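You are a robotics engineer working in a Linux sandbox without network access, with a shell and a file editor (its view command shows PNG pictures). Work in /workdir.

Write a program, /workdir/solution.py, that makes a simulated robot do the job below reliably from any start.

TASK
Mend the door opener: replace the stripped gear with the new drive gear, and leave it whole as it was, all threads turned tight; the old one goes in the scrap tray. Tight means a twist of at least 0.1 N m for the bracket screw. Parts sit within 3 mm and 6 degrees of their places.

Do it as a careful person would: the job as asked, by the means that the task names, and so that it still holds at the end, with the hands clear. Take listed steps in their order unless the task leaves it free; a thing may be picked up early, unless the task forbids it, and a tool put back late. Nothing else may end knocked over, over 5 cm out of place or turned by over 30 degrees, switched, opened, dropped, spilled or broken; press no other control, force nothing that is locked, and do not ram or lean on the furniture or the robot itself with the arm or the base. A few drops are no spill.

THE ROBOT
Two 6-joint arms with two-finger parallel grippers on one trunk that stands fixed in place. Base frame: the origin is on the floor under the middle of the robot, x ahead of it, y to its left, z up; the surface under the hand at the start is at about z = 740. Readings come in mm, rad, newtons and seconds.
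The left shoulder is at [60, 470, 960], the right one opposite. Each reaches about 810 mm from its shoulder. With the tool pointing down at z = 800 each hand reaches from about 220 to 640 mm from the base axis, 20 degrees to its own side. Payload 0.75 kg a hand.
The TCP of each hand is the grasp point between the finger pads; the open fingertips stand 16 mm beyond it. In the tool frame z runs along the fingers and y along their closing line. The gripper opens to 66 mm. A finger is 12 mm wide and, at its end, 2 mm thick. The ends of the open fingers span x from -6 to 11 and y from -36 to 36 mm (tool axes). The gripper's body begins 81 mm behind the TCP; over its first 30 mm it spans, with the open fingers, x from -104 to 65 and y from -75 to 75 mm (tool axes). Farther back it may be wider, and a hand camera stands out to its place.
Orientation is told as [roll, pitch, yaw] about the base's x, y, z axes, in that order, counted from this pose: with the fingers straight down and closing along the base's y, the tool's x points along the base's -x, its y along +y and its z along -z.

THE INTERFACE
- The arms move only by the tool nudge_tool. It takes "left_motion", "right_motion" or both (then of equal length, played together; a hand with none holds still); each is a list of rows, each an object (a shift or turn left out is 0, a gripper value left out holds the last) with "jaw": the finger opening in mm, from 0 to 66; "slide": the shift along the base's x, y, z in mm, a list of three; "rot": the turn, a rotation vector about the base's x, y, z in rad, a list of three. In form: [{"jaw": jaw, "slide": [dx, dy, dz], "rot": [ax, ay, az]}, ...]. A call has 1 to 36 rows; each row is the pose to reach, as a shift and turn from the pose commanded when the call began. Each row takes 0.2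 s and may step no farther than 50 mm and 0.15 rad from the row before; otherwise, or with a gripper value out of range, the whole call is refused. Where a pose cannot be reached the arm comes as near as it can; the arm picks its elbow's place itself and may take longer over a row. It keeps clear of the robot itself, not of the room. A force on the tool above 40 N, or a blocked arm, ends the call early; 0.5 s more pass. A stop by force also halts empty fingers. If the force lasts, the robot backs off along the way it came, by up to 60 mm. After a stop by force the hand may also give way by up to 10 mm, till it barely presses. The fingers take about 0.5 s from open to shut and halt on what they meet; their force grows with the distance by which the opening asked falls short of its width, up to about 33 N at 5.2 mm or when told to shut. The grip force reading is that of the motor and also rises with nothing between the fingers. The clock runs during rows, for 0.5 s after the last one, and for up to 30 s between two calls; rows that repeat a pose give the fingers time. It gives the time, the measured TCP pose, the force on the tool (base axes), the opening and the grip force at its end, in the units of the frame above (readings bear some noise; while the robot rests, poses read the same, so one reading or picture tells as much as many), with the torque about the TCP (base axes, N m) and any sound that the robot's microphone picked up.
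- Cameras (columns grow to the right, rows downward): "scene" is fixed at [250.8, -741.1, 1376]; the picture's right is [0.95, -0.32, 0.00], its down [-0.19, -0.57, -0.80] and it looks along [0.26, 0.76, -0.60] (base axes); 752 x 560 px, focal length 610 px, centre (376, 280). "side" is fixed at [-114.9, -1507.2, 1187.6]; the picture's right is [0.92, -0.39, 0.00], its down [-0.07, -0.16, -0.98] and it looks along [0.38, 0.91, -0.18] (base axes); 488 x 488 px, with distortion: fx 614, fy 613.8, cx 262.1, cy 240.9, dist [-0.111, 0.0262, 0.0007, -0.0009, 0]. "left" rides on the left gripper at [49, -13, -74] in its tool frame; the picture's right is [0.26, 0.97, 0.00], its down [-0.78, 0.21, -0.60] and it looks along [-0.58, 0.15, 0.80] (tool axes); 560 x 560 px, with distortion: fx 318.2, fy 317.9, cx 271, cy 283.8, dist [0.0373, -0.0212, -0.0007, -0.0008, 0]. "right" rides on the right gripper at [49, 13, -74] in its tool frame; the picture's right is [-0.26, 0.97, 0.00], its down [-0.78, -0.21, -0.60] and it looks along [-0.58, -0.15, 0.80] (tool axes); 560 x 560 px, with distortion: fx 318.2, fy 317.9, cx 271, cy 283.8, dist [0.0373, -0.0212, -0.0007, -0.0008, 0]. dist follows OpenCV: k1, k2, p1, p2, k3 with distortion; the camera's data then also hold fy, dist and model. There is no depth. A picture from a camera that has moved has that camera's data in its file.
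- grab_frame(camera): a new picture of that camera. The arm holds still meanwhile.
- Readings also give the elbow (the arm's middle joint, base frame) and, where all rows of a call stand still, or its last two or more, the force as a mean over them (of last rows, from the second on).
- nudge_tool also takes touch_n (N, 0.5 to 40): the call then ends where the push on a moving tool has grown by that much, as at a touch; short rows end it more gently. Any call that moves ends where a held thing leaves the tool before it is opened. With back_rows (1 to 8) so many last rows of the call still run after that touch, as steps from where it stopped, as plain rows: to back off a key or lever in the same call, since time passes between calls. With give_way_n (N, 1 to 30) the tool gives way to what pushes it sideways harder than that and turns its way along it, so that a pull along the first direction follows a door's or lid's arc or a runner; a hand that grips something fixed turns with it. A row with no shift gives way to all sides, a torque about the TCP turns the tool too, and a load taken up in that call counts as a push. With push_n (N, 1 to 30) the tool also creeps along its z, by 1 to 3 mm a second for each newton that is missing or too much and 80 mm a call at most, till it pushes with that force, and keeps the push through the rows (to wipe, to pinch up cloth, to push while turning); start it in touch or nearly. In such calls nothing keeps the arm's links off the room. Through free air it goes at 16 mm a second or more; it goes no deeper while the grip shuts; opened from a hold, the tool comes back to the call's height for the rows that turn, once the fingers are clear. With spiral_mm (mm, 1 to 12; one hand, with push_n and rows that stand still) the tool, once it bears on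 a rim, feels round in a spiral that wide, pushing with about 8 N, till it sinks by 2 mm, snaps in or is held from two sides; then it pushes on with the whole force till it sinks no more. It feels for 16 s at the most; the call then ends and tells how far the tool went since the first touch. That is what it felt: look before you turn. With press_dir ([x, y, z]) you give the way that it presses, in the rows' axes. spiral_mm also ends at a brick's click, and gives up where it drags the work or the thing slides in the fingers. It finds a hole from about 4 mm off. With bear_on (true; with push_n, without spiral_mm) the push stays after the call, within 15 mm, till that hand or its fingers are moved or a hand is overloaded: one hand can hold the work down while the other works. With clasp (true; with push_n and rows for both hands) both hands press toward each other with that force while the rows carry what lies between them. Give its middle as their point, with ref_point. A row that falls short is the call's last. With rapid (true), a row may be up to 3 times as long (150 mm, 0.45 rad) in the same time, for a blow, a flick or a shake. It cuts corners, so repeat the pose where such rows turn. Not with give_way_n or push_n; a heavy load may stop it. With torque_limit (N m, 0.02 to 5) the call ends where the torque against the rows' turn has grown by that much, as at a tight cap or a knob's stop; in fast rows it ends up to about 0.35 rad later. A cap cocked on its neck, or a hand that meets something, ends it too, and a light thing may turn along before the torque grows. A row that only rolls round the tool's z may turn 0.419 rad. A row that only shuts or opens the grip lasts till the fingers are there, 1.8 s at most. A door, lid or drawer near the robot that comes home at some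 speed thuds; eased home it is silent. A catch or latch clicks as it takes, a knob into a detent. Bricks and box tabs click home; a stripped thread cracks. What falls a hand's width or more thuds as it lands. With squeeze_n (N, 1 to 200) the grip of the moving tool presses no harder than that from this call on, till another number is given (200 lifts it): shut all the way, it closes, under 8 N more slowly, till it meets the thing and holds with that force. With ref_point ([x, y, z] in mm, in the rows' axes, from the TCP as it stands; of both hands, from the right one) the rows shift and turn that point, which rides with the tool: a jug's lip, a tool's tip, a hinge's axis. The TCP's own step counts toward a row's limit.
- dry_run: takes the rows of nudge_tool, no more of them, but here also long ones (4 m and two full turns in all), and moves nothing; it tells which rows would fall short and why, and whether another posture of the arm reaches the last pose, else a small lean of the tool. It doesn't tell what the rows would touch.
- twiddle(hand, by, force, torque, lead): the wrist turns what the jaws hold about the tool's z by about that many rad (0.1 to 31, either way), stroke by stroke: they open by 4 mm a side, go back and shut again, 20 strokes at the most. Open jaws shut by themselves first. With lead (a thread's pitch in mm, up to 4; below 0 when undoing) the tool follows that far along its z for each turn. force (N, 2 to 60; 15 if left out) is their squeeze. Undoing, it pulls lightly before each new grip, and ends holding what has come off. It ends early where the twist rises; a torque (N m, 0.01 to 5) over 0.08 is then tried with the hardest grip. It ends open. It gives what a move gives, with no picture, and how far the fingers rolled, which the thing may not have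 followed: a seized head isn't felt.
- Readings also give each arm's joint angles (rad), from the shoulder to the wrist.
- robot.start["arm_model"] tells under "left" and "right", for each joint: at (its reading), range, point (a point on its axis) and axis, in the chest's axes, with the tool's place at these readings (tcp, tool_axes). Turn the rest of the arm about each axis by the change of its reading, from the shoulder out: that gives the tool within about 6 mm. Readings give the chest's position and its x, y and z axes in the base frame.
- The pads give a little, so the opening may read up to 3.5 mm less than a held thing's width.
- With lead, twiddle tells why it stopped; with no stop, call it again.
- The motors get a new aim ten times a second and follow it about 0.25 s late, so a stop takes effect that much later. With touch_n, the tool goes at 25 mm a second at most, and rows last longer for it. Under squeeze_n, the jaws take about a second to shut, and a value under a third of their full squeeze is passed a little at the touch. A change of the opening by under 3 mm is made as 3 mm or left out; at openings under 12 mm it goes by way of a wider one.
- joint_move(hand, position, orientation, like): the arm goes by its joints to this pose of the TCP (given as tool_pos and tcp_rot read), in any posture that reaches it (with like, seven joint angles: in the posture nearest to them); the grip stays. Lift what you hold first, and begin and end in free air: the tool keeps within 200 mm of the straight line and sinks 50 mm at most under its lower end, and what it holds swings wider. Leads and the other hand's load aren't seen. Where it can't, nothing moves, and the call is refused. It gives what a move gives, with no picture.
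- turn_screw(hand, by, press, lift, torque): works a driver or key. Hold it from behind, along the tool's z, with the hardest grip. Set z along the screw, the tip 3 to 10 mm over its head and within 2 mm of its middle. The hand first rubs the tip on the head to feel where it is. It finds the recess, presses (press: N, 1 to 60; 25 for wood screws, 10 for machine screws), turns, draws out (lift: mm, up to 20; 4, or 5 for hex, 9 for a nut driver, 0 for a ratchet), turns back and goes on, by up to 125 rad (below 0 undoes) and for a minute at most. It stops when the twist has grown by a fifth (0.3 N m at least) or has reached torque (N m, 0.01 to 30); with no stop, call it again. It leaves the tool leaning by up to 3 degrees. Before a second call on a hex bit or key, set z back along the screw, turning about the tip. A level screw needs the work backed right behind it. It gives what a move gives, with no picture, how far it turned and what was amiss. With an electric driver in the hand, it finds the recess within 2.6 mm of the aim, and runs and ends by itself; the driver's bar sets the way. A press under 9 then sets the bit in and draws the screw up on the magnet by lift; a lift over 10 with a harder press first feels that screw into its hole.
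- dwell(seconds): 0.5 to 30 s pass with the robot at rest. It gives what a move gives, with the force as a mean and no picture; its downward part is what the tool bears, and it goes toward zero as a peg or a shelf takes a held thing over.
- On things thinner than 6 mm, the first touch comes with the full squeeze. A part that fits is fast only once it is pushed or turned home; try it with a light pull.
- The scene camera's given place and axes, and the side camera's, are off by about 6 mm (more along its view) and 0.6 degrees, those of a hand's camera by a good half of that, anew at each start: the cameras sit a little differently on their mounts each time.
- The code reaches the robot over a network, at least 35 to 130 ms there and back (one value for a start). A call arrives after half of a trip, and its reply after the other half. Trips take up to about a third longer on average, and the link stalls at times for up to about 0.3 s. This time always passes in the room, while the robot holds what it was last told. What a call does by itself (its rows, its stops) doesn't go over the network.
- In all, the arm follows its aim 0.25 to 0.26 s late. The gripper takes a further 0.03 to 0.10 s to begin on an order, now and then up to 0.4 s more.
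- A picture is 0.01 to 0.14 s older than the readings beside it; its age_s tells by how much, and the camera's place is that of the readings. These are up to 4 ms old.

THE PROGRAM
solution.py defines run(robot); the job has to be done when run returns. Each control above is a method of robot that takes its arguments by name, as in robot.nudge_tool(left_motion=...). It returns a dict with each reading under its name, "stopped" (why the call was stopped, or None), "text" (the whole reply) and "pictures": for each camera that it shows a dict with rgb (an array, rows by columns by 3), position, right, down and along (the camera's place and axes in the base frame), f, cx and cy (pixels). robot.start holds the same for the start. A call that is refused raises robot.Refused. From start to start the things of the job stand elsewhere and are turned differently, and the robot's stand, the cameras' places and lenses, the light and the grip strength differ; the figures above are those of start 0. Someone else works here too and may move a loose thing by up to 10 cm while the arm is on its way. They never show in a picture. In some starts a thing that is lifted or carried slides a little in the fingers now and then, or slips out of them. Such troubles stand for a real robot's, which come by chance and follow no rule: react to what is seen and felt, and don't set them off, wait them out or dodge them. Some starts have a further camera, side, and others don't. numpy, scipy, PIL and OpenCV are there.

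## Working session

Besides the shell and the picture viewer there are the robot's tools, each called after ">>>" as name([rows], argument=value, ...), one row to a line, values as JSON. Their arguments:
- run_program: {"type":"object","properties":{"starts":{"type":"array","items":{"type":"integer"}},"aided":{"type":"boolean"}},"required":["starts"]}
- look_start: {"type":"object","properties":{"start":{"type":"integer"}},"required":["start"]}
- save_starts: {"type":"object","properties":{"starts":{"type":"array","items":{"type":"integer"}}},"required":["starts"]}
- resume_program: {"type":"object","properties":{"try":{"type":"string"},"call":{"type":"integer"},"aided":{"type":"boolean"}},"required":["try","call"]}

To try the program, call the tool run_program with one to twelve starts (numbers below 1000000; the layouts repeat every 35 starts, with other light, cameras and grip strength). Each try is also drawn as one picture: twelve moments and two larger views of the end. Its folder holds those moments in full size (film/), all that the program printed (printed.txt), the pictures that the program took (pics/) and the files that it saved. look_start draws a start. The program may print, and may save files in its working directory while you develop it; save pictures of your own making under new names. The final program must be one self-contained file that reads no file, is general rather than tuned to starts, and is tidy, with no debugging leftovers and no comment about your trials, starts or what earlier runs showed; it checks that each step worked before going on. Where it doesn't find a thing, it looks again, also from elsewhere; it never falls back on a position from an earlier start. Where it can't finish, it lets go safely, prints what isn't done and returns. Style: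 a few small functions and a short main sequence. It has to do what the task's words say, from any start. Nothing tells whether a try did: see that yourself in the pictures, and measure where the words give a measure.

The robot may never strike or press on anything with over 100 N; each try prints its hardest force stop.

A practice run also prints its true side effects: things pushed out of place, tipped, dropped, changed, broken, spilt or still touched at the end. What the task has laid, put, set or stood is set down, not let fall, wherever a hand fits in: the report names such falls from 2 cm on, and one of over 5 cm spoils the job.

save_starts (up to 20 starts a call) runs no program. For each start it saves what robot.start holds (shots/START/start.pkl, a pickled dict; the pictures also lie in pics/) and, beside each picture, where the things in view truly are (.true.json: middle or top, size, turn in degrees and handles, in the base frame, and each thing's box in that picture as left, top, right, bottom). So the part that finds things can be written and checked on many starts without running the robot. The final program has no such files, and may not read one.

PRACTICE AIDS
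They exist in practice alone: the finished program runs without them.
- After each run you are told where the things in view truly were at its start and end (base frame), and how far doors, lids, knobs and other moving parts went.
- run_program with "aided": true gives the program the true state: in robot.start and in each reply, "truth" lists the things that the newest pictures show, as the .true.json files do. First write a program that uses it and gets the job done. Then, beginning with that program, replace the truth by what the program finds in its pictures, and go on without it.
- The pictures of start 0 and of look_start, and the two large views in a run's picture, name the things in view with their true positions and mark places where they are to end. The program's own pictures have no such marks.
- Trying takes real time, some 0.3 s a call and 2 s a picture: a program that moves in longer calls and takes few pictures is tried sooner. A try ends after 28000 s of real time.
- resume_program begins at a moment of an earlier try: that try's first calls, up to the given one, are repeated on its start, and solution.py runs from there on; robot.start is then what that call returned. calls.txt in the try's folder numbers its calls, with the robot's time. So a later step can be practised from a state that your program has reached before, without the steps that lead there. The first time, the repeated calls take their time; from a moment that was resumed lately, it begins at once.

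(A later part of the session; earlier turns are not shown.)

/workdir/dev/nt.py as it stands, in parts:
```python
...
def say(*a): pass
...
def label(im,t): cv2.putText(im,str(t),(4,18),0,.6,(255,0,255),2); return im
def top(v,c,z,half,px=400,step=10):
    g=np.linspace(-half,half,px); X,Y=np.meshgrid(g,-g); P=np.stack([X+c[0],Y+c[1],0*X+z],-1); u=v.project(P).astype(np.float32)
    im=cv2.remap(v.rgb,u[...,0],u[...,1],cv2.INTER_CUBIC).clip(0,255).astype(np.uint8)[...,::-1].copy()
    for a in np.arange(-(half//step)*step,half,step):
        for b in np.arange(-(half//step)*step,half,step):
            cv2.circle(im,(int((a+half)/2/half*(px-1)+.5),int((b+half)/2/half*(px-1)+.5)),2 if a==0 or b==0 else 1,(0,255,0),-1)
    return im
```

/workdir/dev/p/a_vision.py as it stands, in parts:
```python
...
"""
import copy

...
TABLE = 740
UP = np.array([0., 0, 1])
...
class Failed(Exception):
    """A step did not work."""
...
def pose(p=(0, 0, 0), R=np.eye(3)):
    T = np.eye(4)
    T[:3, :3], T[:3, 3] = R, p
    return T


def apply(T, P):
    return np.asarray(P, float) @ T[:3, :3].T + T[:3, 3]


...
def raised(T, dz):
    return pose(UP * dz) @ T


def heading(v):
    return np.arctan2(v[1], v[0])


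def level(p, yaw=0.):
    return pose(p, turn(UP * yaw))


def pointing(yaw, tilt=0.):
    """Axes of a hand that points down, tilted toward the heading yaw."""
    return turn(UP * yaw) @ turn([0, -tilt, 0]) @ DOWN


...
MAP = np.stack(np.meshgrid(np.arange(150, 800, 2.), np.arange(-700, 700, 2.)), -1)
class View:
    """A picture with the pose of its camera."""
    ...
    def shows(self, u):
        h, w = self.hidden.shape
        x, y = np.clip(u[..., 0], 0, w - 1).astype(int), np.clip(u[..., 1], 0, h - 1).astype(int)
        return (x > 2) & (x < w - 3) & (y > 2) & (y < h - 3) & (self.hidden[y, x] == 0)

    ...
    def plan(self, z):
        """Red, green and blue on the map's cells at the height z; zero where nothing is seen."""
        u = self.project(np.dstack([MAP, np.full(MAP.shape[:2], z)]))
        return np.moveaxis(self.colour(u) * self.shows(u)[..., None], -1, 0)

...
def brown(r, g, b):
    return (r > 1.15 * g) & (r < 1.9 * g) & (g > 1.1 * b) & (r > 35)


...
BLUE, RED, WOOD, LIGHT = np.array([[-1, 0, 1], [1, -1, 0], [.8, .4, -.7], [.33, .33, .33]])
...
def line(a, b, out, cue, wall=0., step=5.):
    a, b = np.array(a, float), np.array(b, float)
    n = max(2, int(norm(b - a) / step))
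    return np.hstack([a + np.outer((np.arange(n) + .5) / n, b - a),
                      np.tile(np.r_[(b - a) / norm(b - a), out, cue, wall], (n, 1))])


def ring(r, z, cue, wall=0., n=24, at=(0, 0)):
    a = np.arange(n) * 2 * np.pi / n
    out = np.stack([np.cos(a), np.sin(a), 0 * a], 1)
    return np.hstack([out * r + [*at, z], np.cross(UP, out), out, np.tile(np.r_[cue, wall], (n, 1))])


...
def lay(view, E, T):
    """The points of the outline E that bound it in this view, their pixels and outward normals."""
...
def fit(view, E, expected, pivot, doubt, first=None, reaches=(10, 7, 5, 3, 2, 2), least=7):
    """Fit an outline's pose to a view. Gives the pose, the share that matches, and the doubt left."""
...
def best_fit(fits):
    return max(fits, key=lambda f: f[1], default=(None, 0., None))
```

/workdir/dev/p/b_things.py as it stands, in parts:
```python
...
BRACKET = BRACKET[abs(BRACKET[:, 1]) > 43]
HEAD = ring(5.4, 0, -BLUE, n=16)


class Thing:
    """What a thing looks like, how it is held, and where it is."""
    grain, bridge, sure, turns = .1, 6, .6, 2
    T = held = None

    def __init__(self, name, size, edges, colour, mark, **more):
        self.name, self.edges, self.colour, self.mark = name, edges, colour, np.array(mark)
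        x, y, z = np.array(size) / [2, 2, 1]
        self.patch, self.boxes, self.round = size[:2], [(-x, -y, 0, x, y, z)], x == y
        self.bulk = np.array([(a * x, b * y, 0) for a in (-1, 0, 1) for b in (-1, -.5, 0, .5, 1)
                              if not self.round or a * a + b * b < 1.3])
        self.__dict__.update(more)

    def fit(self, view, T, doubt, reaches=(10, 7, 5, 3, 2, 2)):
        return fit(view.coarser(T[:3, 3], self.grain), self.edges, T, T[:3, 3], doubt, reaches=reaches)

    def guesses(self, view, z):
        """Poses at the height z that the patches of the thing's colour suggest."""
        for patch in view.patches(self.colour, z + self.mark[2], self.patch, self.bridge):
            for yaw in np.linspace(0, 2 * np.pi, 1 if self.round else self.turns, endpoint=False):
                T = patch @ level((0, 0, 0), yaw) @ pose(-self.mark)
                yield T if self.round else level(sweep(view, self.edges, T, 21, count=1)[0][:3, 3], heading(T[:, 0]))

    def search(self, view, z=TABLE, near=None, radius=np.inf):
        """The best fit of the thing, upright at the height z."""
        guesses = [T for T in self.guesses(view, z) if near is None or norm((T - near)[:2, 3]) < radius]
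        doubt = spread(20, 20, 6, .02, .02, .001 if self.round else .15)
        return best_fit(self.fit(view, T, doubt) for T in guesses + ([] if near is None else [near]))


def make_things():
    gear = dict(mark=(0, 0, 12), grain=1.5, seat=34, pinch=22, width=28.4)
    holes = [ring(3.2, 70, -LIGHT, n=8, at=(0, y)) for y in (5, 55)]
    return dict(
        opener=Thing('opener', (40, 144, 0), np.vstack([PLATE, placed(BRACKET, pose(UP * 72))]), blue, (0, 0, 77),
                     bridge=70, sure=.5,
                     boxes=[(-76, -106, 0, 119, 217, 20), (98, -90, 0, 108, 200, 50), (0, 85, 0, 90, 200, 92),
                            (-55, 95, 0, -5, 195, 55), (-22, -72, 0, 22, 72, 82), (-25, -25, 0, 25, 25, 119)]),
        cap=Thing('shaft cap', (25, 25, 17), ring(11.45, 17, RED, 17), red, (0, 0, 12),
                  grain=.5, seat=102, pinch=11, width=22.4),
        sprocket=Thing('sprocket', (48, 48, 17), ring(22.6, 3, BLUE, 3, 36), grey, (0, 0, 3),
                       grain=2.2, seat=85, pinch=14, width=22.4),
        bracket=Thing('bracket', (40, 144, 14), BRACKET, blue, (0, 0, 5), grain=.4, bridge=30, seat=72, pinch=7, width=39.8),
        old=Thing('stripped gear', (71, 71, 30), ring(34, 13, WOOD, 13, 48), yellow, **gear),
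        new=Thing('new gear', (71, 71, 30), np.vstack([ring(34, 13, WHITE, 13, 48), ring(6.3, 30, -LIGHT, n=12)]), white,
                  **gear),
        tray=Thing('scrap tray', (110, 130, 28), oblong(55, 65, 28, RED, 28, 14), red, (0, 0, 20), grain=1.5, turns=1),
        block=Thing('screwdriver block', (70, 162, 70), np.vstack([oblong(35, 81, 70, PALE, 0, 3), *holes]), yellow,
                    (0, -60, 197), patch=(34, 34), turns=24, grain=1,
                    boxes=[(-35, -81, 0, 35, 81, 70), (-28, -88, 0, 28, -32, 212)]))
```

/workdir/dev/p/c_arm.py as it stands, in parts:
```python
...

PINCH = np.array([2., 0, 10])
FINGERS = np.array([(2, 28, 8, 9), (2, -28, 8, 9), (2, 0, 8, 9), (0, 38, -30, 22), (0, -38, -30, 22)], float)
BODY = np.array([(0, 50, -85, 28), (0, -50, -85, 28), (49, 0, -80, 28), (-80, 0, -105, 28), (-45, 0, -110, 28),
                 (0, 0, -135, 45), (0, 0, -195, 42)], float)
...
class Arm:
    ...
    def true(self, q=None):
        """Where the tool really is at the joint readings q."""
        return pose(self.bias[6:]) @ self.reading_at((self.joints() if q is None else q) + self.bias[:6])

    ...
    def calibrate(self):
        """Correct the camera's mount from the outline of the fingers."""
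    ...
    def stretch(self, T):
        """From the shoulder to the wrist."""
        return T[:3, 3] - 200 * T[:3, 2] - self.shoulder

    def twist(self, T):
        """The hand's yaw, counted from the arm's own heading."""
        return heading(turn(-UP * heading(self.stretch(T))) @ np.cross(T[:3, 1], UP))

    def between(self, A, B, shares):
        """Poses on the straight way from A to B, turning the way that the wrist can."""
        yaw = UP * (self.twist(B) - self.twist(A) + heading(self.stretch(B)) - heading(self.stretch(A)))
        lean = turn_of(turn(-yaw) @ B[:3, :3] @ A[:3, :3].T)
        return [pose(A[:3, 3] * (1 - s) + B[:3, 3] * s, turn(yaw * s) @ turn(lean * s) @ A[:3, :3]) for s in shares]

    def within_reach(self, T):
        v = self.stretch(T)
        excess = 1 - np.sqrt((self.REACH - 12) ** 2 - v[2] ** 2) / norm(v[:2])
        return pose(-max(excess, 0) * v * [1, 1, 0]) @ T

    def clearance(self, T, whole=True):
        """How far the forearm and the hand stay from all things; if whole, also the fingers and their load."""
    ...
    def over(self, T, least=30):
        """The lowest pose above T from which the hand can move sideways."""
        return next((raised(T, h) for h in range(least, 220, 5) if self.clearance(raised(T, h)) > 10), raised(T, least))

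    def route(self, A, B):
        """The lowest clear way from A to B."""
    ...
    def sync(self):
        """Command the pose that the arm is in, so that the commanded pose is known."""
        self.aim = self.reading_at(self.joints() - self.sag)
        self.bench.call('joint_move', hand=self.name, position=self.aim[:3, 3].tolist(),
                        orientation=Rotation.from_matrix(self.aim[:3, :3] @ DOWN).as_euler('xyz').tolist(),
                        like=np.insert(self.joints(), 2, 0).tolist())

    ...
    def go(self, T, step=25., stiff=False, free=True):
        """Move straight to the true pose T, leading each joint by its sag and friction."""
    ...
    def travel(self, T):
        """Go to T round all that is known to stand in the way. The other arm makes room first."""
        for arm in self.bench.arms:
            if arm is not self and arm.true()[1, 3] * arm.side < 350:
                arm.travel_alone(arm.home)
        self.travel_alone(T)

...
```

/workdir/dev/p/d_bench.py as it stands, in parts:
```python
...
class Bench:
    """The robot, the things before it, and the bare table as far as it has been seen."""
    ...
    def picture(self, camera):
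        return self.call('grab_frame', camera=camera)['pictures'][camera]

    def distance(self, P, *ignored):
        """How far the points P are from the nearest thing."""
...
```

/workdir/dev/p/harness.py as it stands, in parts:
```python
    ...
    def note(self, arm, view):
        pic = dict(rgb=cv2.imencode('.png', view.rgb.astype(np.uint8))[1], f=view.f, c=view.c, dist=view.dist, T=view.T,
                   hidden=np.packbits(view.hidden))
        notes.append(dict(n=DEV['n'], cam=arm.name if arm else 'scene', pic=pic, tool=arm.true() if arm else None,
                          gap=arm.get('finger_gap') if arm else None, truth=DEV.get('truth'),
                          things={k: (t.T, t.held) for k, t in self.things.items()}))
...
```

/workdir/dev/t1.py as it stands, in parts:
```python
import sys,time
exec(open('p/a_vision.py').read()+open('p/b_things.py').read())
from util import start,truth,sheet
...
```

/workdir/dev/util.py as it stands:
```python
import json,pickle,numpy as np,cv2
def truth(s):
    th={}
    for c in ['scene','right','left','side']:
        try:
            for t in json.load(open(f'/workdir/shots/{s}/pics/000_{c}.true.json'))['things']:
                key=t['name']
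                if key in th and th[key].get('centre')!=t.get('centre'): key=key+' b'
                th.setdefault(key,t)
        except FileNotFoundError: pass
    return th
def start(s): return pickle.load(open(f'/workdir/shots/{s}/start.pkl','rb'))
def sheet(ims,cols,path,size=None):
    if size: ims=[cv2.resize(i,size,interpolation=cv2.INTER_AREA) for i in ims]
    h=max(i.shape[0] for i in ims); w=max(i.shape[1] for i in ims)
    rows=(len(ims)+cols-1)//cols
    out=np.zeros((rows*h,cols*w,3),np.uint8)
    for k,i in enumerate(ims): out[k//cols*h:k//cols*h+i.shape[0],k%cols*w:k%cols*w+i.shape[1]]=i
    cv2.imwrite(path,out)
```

```bash
cd /workdir/dev; python3 - <<'E'
s=open('p/b_things.py').read()
s=s.replace('''        return best_fit(self.fit(view, T, doubt) for T in guesses + ([] if near is None else [near]))
''','''        fits = [self.fit(view, T, doubt) for T in guesses + ([] if near is None else [near])]
        return best_fit((T, good * min(1, view.shows(lay(view, self.edges, T)[1]).mean() / self.shown), left)
                        for T, good, left in fits)

    def grips(self):
        """Poses of the hand in the frame of the thing: tilted more and more about the closing line."""
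        ways = [(0, 1)] if self.round else [(side * np.pi / 2, sign) for side in (-1, 1) for sign in (-1, 1)]
        return [pose(UP * self.pinch, pointing(yaw, sign * tilt)) @ pose(-PINCH)
                for yaw, sign in ways for tilt in np.arange(0, .6 if self.round else .36, .07)]
''')
s=s.replace("grain, bridge, sure, turns = .1, 6, .6, 2","grain, bridge, turns, sure, shown = .1, 6, 2, .6, .5")
s=s.replace("patch=(34, 34), turns=24, grain=1,","patch=(34, 34), turns=24, grain=1, sure=.75, shown=.9,")
s=s.replace("ring(22.6, 3, BLUE, 3, 36)","ring(22.6, 3, -LIGHT, 3, 36)")
s=s.replace("HEAD = ring(5.4, 0, -BLUE, n=16)\n","HEAD = ring(5.4, 0, -BLUE, n=16)\nPINCH = np.array([2., 0, 10])\n")
open('p/b_things.py','w').write(s)
s=open('p/c_arm.py').read()
s=s.replace("PINCH = np.array([2., 0, 10])\n","").replace("(49, 0, -80, 28)","(47, 0, -84, 25)")
open('p/c_arm.py','w').write(s)
s=open('p/a_vision.py').read()
s=s.replace('''def pointing(yaw''','''def flat(T):
    return level(T[:3, 3], heading(T[:, 0]))


def pointing(yaw''')
open('p/a_vision.py','w').write(s)
E
cat >> p/d_bench.py <<'E'

    def seat(self, part):
        return raised(self.opener.T, part.seat)

    def scene(self):
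        view = View(self.picture('scene'))
        self.note(None, view)  #D
        return view

    def lookouts(self, thing):
        """Pictures from ever more places, those nearest to the thing's last place first."""
        yield self.scene()
        places = [(arm, pose((330, y * arm.side, 1050), pointing(0, tilt)))
                  for y in (130, 400, 260) for arm in self.arms for tilt in (0, .45)]
        if thing.T is not None:
            places.sort(key=lambda place: abs(place[1][1, 3] - thing.T[1, 3]))
        for arm, T in places:
            arm.travel(T)
            yield arm.view()
            yield self.scene()

    def find(self, thing, views=()):
        """Find a thing that stands on the table, in these views or else in new ones."""
        for view in itertools.chain(views, self.lookouts(thing)):
            self.map_table(view)
            T, good, _ = thing.search(view)
            say('find', thing.name, None if T is None else T[:3, 3], good)  #D
            if good > thing.sure:
                thing.T = raised(flat(T), TABLE - T[2, 3])
                return
        raise Failed(f'the {thing.name} was not found')

    def map_table(self, view):
        self.table |= cv2.morphologyEx(brown(*view.plan(TABLE)).astype(np.uint8), cv2.MORPH_CLOSE, np.ones((7, 7))) > 0


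def survey(bench):
    """Find all things, and fit each arm's model to the opener."""
    views = [View(bench.now['pictures']['scene'])]
    for arm in bench.arms:
        arm.sync()
        arm.go(pose([*arm.true()[:2, 3], arm.home[2, 3]], pointing(0)), 35)
        for shift in ((0, 0, 0), (80, 0, 0), (40, 70, 0), (40, -70, 0)):
            arm.go(pose(shift) @ arm.home, 35)
            if arm.calibrate():
                break
    views.append(bench.scene())
    bench.find(bench.opener, views)
    for arm in bench.arms:
        for shift in ((-50, 0, 290), (-90, 40, 290), (-30, -40, 290), (-70, 0, 290)):
            T = pose(apply(bench.opener.T, shift) + [0, 30 * arm.side, 0], pointing(0))
            arm.travel(arm.within_reach(T))
            view = arm.view()
            if view.located:
                views.insert(0, view)
                break
        else:
            raise Failed(f'the {arm.name} hand does not see the opener')
    for view in views:
        bench.map_table(view)
    for thing in (bench.block, bench.tray, bench.new):
        bench.find(thing, views)
    for part in (bench.cap, bench.sprocket, bench.bracket, bench.old):
        part.T = bench.seat(part)
E
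sed -i 's/^import copy$/import copy\nimport itertools/' p/a_vision.py
cat > p/e_move.py <<'E'
# ---------------------------------------------------------------- moving parts

class Missed(Exception):
    """An attempt went wrong in a way that another one may mend."""


def stance(arm, part, grip, T, any_yaw):
    """The cost of holding a part at T with this grip, and the part's pose at the best yaw."""
    ahead = heading(T[:3, 3] - arm.shoulder) - heading(-grip[:, 0])
    options = [level(T[:3, 3], ahead + yaw) for yaw in np.linspace(-1.75, 1.75, 11)] if any_yaw else [T]
    lift = max(30, arm.bench.opener.T[2, 3] + 130 - T[2, 3]) if on_shaft(arm.bench, T) else 40
    best = np.inf, T
    for option in options:
        hand = option @ grip
        cost = 50 * np.arccos(-hand[2, 2]) + 4 * arm.twist(hand) ** 2 + 99 * (abs(arm.twist(hand)) > 2.3)
        if cost < best[0] and norm(arm.stretch(raised(hand, lift))) < arm.REACH:
            room = min(arm.room(hand, False), arm.room(raised(hand, lift), False))
            if not on_shaft(arm.bench, T) and not part.round:
                room = min(room, arm.bench.distance(apply(option, part.bulk - UP * 15), part, arm.bench.sprocket).min() - 10)
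            best = min(best, (cost + 2 * max(15 - room, 0) + 6 * max(3 - room, 0), option), key=lambda o: o[0])
    return best


def on_shaft(bench, T):
    return norm((T - bench.opener.T)[:2, 3]) < 8


def holds(bench, part, T, any_yaw):
    """For each arm and grip: the cost, the arm, the grip and the part's pose."""
    return [(cost, arm, grip, P) for arm in bench.arms for grip in part.grips()
            for cost, P in [stance(arm, part, grip, T, any_yaw)]]


def free_spot(bench, part, needs):
    """A bare place for the part, good for each need: a part, the pose it comes from or goes to, its height."""
    inside = cv2.distanceTransform(bench.table.astype(np.uint8), cv2.DIST_L2, 3)[::8, ::8].ravel() * 2
    P = np.c_[MAP[::8, ::8].reshape(-1, 2), np.full(len(inside), TABLE)]
    radius = part.patch[0] / 2
    P = P[(inside > radius + 22) & (bench.distance(P, part) > radius + 25)]
    chosen = [(thing, z, *min(holds(bench, thing, T, thing.round), key=lambda h: h[0])[1:3]) for thing, T, z in needs]
    best = np.inf, None
    for p in sorted(P, key=lambda p: norm(p - bench.opener.T[:3, 3])):
        cost = norm(p - bench.opener.T[:3, 3]) / 12
        for thing, z, arm, grip in chosen:
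            if cost < best[0]:
                cost += stance(arm, thing, grip, level(p + UP * z), True)[0]
        best = min(best, (cost, level(p)), key=lambda b: b[0])
    say('spot', part.name, best[0], None if best[1] is None else best[1][:3, 3])  #D
    if best[1] is None:
        raise Failed(f'no room on the table for the {part.name}')
    return best[1]


def choose(bench, part, goal):
    """The arm, the grip and the part's two poses for one trip to the goal, or to a stop on the way."""
    def cheapest(goal):
        ends = holds(bench, part, part.T, part.round), holds(bench, part, goal, part.round or not on_shaft(bench, goal))
        apart = sum(min(hold[0] for hold in end) for end in ends)
        return apart, *min(((a[0] + b[0], *a[1:], b[3]) for a, b in zip(*ends)), key=lambda way: way[0])

    apart, cost, *way = cheapest(goal)
    if cost > apart + 35:
        apart, cost, *way = cheapest(free_spot(bench, part, [(part, part.T, 0), (part, goal, 0)]))
    say('choose', part.name, way[0].name, 'cost', cost, apart, 'tilt', np.degrees(np.arccos(-way[1][2, 2])), [(T[:3, 3].round(), round(way[0].twist(T @ way[1]), 2), round(way[0].clearance(T @ way[1], False))) for T in way[2:]])  #D
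    if cost == np.inf:
        raise Failed(f'the {part.name} is out of reach')
    return way
E
cat > t3.py <<'E'
import nt
from nt import *
import time
def mk(s):
    class R: pass
    r=R(); r.start=start(s); b=Bench(r); th=truth(s)
    c=th['shaft cap']['centre']; b.opener.T=level([c[0],c[1],740])
    b.new.T=level([*th['new drive gear']['centre'][:2],740])
    t=th['scrap tray inside']; b.tray.T=level([*t['top'][:2],740],np.radians(t['yaw']))
    t=th['screw block']; b.block.T=level([*t['centre'][:2],740],np.radians(t['yaw']+90))
    for p in (b.cap,b.sprocket,b.bracket,b.old): p.T=b.seat(p)
    b.map_table(View(r.start['pictures']['scene']))
    return b
def trip(b,part,goal):
    for k in range(3):
        arm,grip,A,B=choose(b,part,goal)
        part.held=inv(grip); a=arm.over(A@grip); arm.load=part; a=arm.over(A@grip); z=arm.over(B@grip)
        stops=[a]+arm.route(a,z)
        room=min(arm.room(T) for P,Q in zip(stops,stops[1:]) for T in arm.between(P,Q,np.linspace(0,1,15)))
        arm.load=None; part.T=B
        cl=[arm.clearance(T@grip,False) for T in (A,B)]
        out.append('%s %s%.0f tw%.1f,%.1f cl%.0f,%.0f r%.0f z%.0f'%(part.name[:3],arm.name[0],np.degrees(np.arccos(-grip[2,2])),arm.twist(A@grip),arm.twist(B@grip),min(cl[0],99),min(cl[1],99),room,max(T[2,3] for T in stops))+(' @%.0f,%.0f'%tuple(B[:2,3]) if not on_shaft(b,B) and part.name[:3] in('sha','spr','new') else ''))
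        if norm((B-goal)[:3,3])<1: return
if __name__=='__main__':
  for s in (map(int,sys.argv[1:]) if sys.argv[1:] else range(35)):
    b=mk(s); out=[]; t0=time.time()
    try:
        trip(b,b.cap,free_spot(b,b.cap,[(b.cap,b.cap.T,0)]))
        trip(b,b.sprocket,free_spot(b,b.sprocket,[(b.sprocket,b.sprocket.T,0),(b.bracket,b.bracket.T,17)]))
        trip(b,b.bracket,raised(b.sprocket.T,17))
        trip(b,b.old,raised(b.tray.T,4))
        trip(b,b.new,b.seat(b.new))
    except Failed as e: out.append(str(e))
    print(s,b.opener.T[:2,3].astype(int),' | '.join(out),'%.0fs'%(time.time()-t0))
E
python3 t3.py
```

```text
0 [450 -40] sha r4 tw-0.0,-0.0 cl61,32 r13 z900 @326,-44 | spr r4 tw-0.0,-0.0 cl47,62 r11 z900 @294,36 | bra r4 tw0.8,0.0 cl32,59 r13 z900 | str r4 tw-0.7,0.0 cl12,22 r7 z906 | new l20 tw-0.0,-0.0 cl99,12 r14 z906 1s
1 [450 -90] sha r0 tw-0.0,0.0 cl62,29 r13 z900 @326,-92 | spr r0 tw-0.0,-0.0 cl48,39 r11 z900 @310,36 | bra r0 tw0.8,0.3 cl32,45 r13 z900 | str r0 tw-0.7,-0.0 cl12,35 r11 z906 | no room on the table for the new gear 4s
2 [450  60] sha l0 tw-0.3,0.0 cl63,28 r13 z900 @326,52 | spr l0 tw-0.3,-0.0 cl50,35 r11 z900 @310,-44 | bra l0 tw-0.8,0.3 cl32,54 r13 z900 | str r24 tw0.0,-0.0 cl14,44 r11 z906 | new l24 tw0.8,-0.0 cl-2,16 r12 z906 1s
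3 [450  60] sha l0 tw-0.0,-0.0 cl62,28 r13 z900 @326,52 | spr l0 tw-0.0,-0.0 cl48,53 r11 z900 @294,164 | bra l0 tw-0.8,-0.3 cl32,55 r13 z900 | no room on the table for the stripped gear 4s
4 [350  60] sha l0 tw-0.0,0.0 cl62,20 r13 z900 @230,52 | spr l0 tw-0.0,-0.0 cl49,37 r11 z900 @214,164 | bra l0 tw-0.6,-0.3 cl32,43 r13 z900 | str r12 tw0.4,0.0 cl9,36 r11 z906 | new l0 tw-0.3,-0.7 cl15,12 r15 z930 1s
5 [400 -40] sha r0 tw-0.0,0.0 cl62,24 r13 z900 @278,-44 | spr r0 tw-0.0,-0.0 cl48,49 r11 z900 @246,52 | bra r0 tw0.7,0.0 cl32,56 r13 z900 | str r0 tw0.7,0.0 cl12,24 r11 z906 | new l12 tw0.0,0.0 cl63,8 r11 z906 1s
6 [400  10] sha l4 tw-0.0,0.0 cl61,26 r13 z900 @278,4 | spr l4 tw-0.0,-0.0 cl48,40 r11 z900 @262,116 | bra l0 tw-0.6,-0.3 cl32,44 r12 z900 | str r8 tw0.7,0.0 cl11,57 r11 z906 | new l4 tw-0.0,-0.7 cl99,12 r14 z906 1s
7 [450 -40] sha r4 tw-0.0,0.0 cl61,16 r13 z900 @454,-188 | spr r4 tw-0.0,0.0 cl47,18 r11 z900 @342,-204 | bra r4 tw0.8,-0.7 cl32,21 r11 z900 | str r4 tw0.7,-0.0 cl12,59 r8 z906 | new l20 tw-0.0,-0.0 cl99,12 r14 z906 1s
8 [450  60] sha l0 tw-0.0,0.0 cl62,29 r13 z900 @326,68 | spr l0 tw-0.0,0.0 cl48,53 r11 z900 @294,180 | bra l0 tw-0.8,-0.3 cl32,55 r13 z900 | str r24 tw-0.0,0.0 cl14,40 r11 z906 | new l0 tw-0.3,-0.7 cl18,12 r15 z930 1s
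9 [400 -40] sha r0 tw0.0,0.0 cl62,24 r13 z900 @278,-44 | spr r0 tw0.0,-0.0 cl48,49 r11 z900 @246,52 | bra r0 tw0.7,0.0 cl32,56 r13 z900 | str r0 tw0.7,0.0 cl12,59 r11 z906 | new l12 tw0.0,0.0 cl38,8 r11 z906 1s
10 [400  10] sha l4 tw-0.0,0.0 cl61,26 r13 z900 @278,4 | spr l4 tw-0.0,0.0 cl48,40 r11 z900 @262,116 | bra l0 tw-0.6,-0.3 cl32,44 r12 z900 | str r16 tw0.0,-0.0 cl9,51 r11 z906 | new l4 tw0.0,-0.7 cl28,12 r15 z930 1s
11 [450 -90] sha r0 tw0.0,0.0 cl62,29 r13 z900 @326,-92 | spr r0 tw0.0,0.0 cl48,39 r11 z900 @310,36 | bra r0 tw0.8,0.3 cl32,45 r13 z900 | str r0 tw-0.7,0.0 cl12,42 r11 z906 | new l32 tw0.0,-0.0 cl99,16 r15 z906 1s
12 [350  60] sha l0 tw-0.0,0.0 cl62,20 r13 z900 @230,52 | spr l0 tw-0.0,-0.0 cl49,46 r11 z900 @214,-44 | bra l0 tw-0.6,0.3 cl32,54 r13 z900 | str r12 tw0.4,-0.0 cl9,35 r11 z906 | new l0 tw0.0,-0.7 cl12,12 r10 z906 1s
13 [350  60] sha l0 tw0.0,-0.0 cl62,20 r13 z900 @230,52 | spr l0 tw0.0,0.0 cl49,37 r11 z900 @214,164 | bra l0 tw-0.6,-0.3 cl32,43 r13 z900 | str r12 tw0.4,0.0 cl9,47 r11 z906 | new l0 tw0.0,-0.7 cl55,12 r15 z930 1s
14 [450  60] sha l0 tw-0.0,-0.0 cl62,28 r13 z900 @326,52 | spr l0 tw-0.0,0.0 cl48,61 r11 z900 @294,-12 | bra l0 tw-0.8,-0.0 cl32,61 r13 z900 | str r24 tw-0.0,0.0 cl14,41 r11 z906 | new l28 tw-0.4,-0.0 cl14,18 r15 z930 1s
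15 [400  60] sha l0 tw-0.0,-0.0 cl62,24 r13 z900 @278,68 | spr l0 tw-0.0,-0.0 cl48,50 r11 z900 @246,180 | bra l0 tw-0.7,-0.3 cl32,53 r13 z900 | str r16 tw0.0,-0.0 cl9,39 r6 z906 | new l0 tw-0.7,-0.7 cl15,12 r11 z906 1s
16 [400  10] sha l4 tw-0.0,0.0 cl61,26 r13 z900 @278,4 | spr l4 tw-0.0,-0.0 cl48,40 r11 z900 @262,116 | bra l0 tw-0.6,-0.3 cl32,44 r12 z900 | str r8 tw0.7,0.0 cl11,33 r11 z906 | new l4 tw-0.7,-0.7 cl17,12 r13 z906 1s
17 [400  60] sha l0 tw-0.0,-0.0 cl62,24 r13 z900 @278,52 | spr l0 tw-0.0,-0.0 cl48,39 r11 z900 @262,164 | bra l0 tw-0.7,-0.3 cl32,44 r13 z900 | str r16 tw0.0,0.0 cl9,30 r6 z906 | new l0 tw-0.0,-0.7 cl92,12 r14 z906 1s
18 [400  10] sha l4 tw0.0,0.0 cl61,26 r13 z900 @278,4 | spr l4 tw0.0,-0.0 cl48,40 r11 z900 @262,116 | bra l0 tw-0.6,-0.3 cl32,44 r13 z900 | str r8 tw0.7,-0.0 cl11,57 r11 z906 | new l4 tw-0.7,-0.7 cl22,12 r11 z906 1s
19 [450  60] sha l0 tw-0.0,-0.0 cl62,28 r13 z900 @326,52 | spr l0 tw-0.0,0.0 cl48,52 r11 z900 @294,132 | bra l0 tw-0.8,-1.0 cl32,62 r13 z900 | str r24 tw0.0,0.8 cl14,12 r10 z906 | new l8 tw-0.4,-0.7 cl3,12 r4 z906 1s
20 [450 -40] sha r4 tw0.0,-0.0 cl61,32 r13 z900 @326,-44 | spr r4 tw0.0,-0.0 cl47,41 r11 z900 @310,68 | bra r4 tw0.8,0.7 cl32,45 r13 z900 | str r4 tw0.7,0.0 cl12,49 r8 z906 | new l20 tw-0.0,-0.0 cl67,12 r14 z906 1s
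21 [400  10] sha l4 tw-0.0,0.0 cl61,26 r13 z900 @278,4 | spr l4 tw-0.0,0.0 cl48,40 r11 z900 @262,116 | bra l0 tw-0.6,-0.3 cl32,44 r12 z900 | str r8 tw0.7,-0.0 cl11,57 r11 z906 | new l4 tw0.0,-0.7 cl81,12 r14 z906 1s
22 [ 450 -140] sha r0 tw0.0,0.0 cl62,30 r13 z900 @326,-124 | spr r0 tw0.0,0.0 cl48,59 r11 z900 @294,-60 | bra r0 tw0.9,0.0 cl32,62 r13 z900 | str r0 tw-0.7,-0.0 cl12,60 r11 z906 | no room on the table for the new gear 1s
23 [350 -40] sha r0 tw0.0,-0.0 cl62,18 r13 z900 @422,-188 | spr r0 tw0.0,0.0 cl49,24 r11 z990 @406,-396 | bra r0 tw0.6,-0.3 cl32,37 r13 z990 | str r0 tw0.3,-0.0 cl11,60 r11 z906 | new l8 tw-1.4,-0.4 cl13,11 r11 z906 1s
24 [400 -40] sha r0 tw0.0,-0.0 cl62,24 r13 z900 @278,-44 | spr r0 tw0.0,-0.0 cl48,49 r11 z900 @246,52 | bra r0 tw0.7,-0.0 cl32,56 r13 z900 | str r0 tw0.7,-0.0 cl12,40 r11 z906 | new l12 tw-0.4,0.0 cl20,8 r10 z906 1s
25 [350 -90] sha r0 tw-0.0,-0.0 cl62,20 r13 z900 @454,-236 | spr r0 tw-0.0,-0.0 cl49,45 r11 z900 @534,-140 | bra r0 tw0.6,0.7 cl32,47 r13 z900 | str r0 tw0.7,0.0 cl12,60 r11 z906 | new l20 tw-0.4,0.4 cl14,13 r10 z906 1s
26 [450  10] sha l12 tw-0.0,-0.0 cl57,42 r13 z900 @326,20 | spr l12 tw-0.0,-0.0 cl44,48 r11 z900 @310,132 | bra l12 tw-0.8,-0.4 cl31,47 r13 z900 | str r16 tw-0.0,-0.0 cl10,51 r11 z906 | new l12 tw-0.0,-0.7 cl20,11 r9 z906 1s
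27 [350 -40] sha r0 tw0.0,0.0 cl62,20 r13 z900 @230,-44 | spr r0 tw0.0,0.0 cl49,50 r11 z900 @214,-156 | bra r0 tw0.6,0.3 cl32,60 r13 z900 | str r0 tw0.3,0.0 cl11,60 r11 z906 | new r16 tw-0.0,-0.4 cl26,10 r14 z930 1s
28 [450 -40] sha r4 tw-0.0,0.0 cl61,32 r13 z900 @326,-44 | spr r4 tw-0.0,-0.0 cl47,16 r11 z900 @374,-220 | bra r4 tw0.8,-0.4 cl32,22 r13 z900 | str r4 tw0.7,-0.0 cl12,59 r8 z906 | new l20 tw0.0,-0.0 cl99,12 r14 z906 1s
29 [400  10] sha l4 tw-0.0,0.0 cl61,26 r13 z900 @278,4 | spr l4 tw-0.0,-0.0 cl48,40 r11 z900 @262,116 | bra l0 tw-0.6,-0.3 cl32,44 r12 z900 | str r8 tw0.7,0.0 cl11,57 r11 z906 | new l20 tw0.0,0.0 cl99,12 r14 z906 1s
30 [400 -40] sha r0 tw0.0,-0.3 cl62,17 r13 z900 @374,-204 | spr r0 tw0.0,0.3 cl48,57 r11 z900 @630,-412 | bra r0 tw0.7,0.0 cl32,62 r13 z900 | str r0 tw0.7,0.0 cl12,60 r11 z906 | no room on the table for the new gear 1s
31 [400  10] sha l4 tw0.0,-0.0 cl61,26 r13 z900 @278,4 | spr l4 tw0.0,0.0 cl48,40 r11 z900 @262,116 | bra l0 tw-0.6,-0.3 cl32,44 r12 z900 | str r8 tw0.7,-0.0 cl11,18 r11 z906 | new l4 tw0.0,-0.7 cl97,12 r14 z906 1s
32 [450  60] sha l0 tw-0.0,0.0 cl62,29 r13 z900 @326,68 | spr l0 tw-0.0,0.0 cl48,68 r11 z900 @230,164 | bra l0 tw-0.8,-0.0 cl32,62 r13 z900 | str r32 tw0.0,0.0 cl17,30 r11 z906 | new l12 tw-0.4,-0.8 cl5,11 r12 z906 1s
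33 [450  60] sha l0 tw-0.0,0.0 cl62,29 r13 z900 @326,68 | spr l0 tw-0.0,-0.0 cl48,36 r11 z900 @294,4 | bra l0 tw-0.8,-0.0 cl32,46 r13 z900 | no room on the table for the stripped gear 1s
34 [450  60] sha l0 tw-0.3,-0.0 cl63,28 r13 z900 @326,52 | spr l0 tw-0.3,-0.0 cl50,50 r11 z900 @310,-44 | bra l0 tw-0.8,0.3 cl32,62 r13 z900 | no room on the table for the stripped gear 2s<string>:718: RuntimeWarning: invalid value encountered in arccos
```

```bash
cd /workdir/dev; python3 - <<'E'
from nt import *
ims=[]
for s in (4,27,25,5,0):
    v=View(start(s)['pictures']['scene']); 
    ims.append(label(top(v,(400,0),740,500,380,100),f'{s} z740'))
for s in (4,27,25,5,0):
    v=View(start(s)['pictures']['scene']); 
    ims.append(label(top(v,(400,0),830,500,380,100),f'{s} z830'))
sheet(ims,5,'a.png')
E
```

```text
(no output)
```

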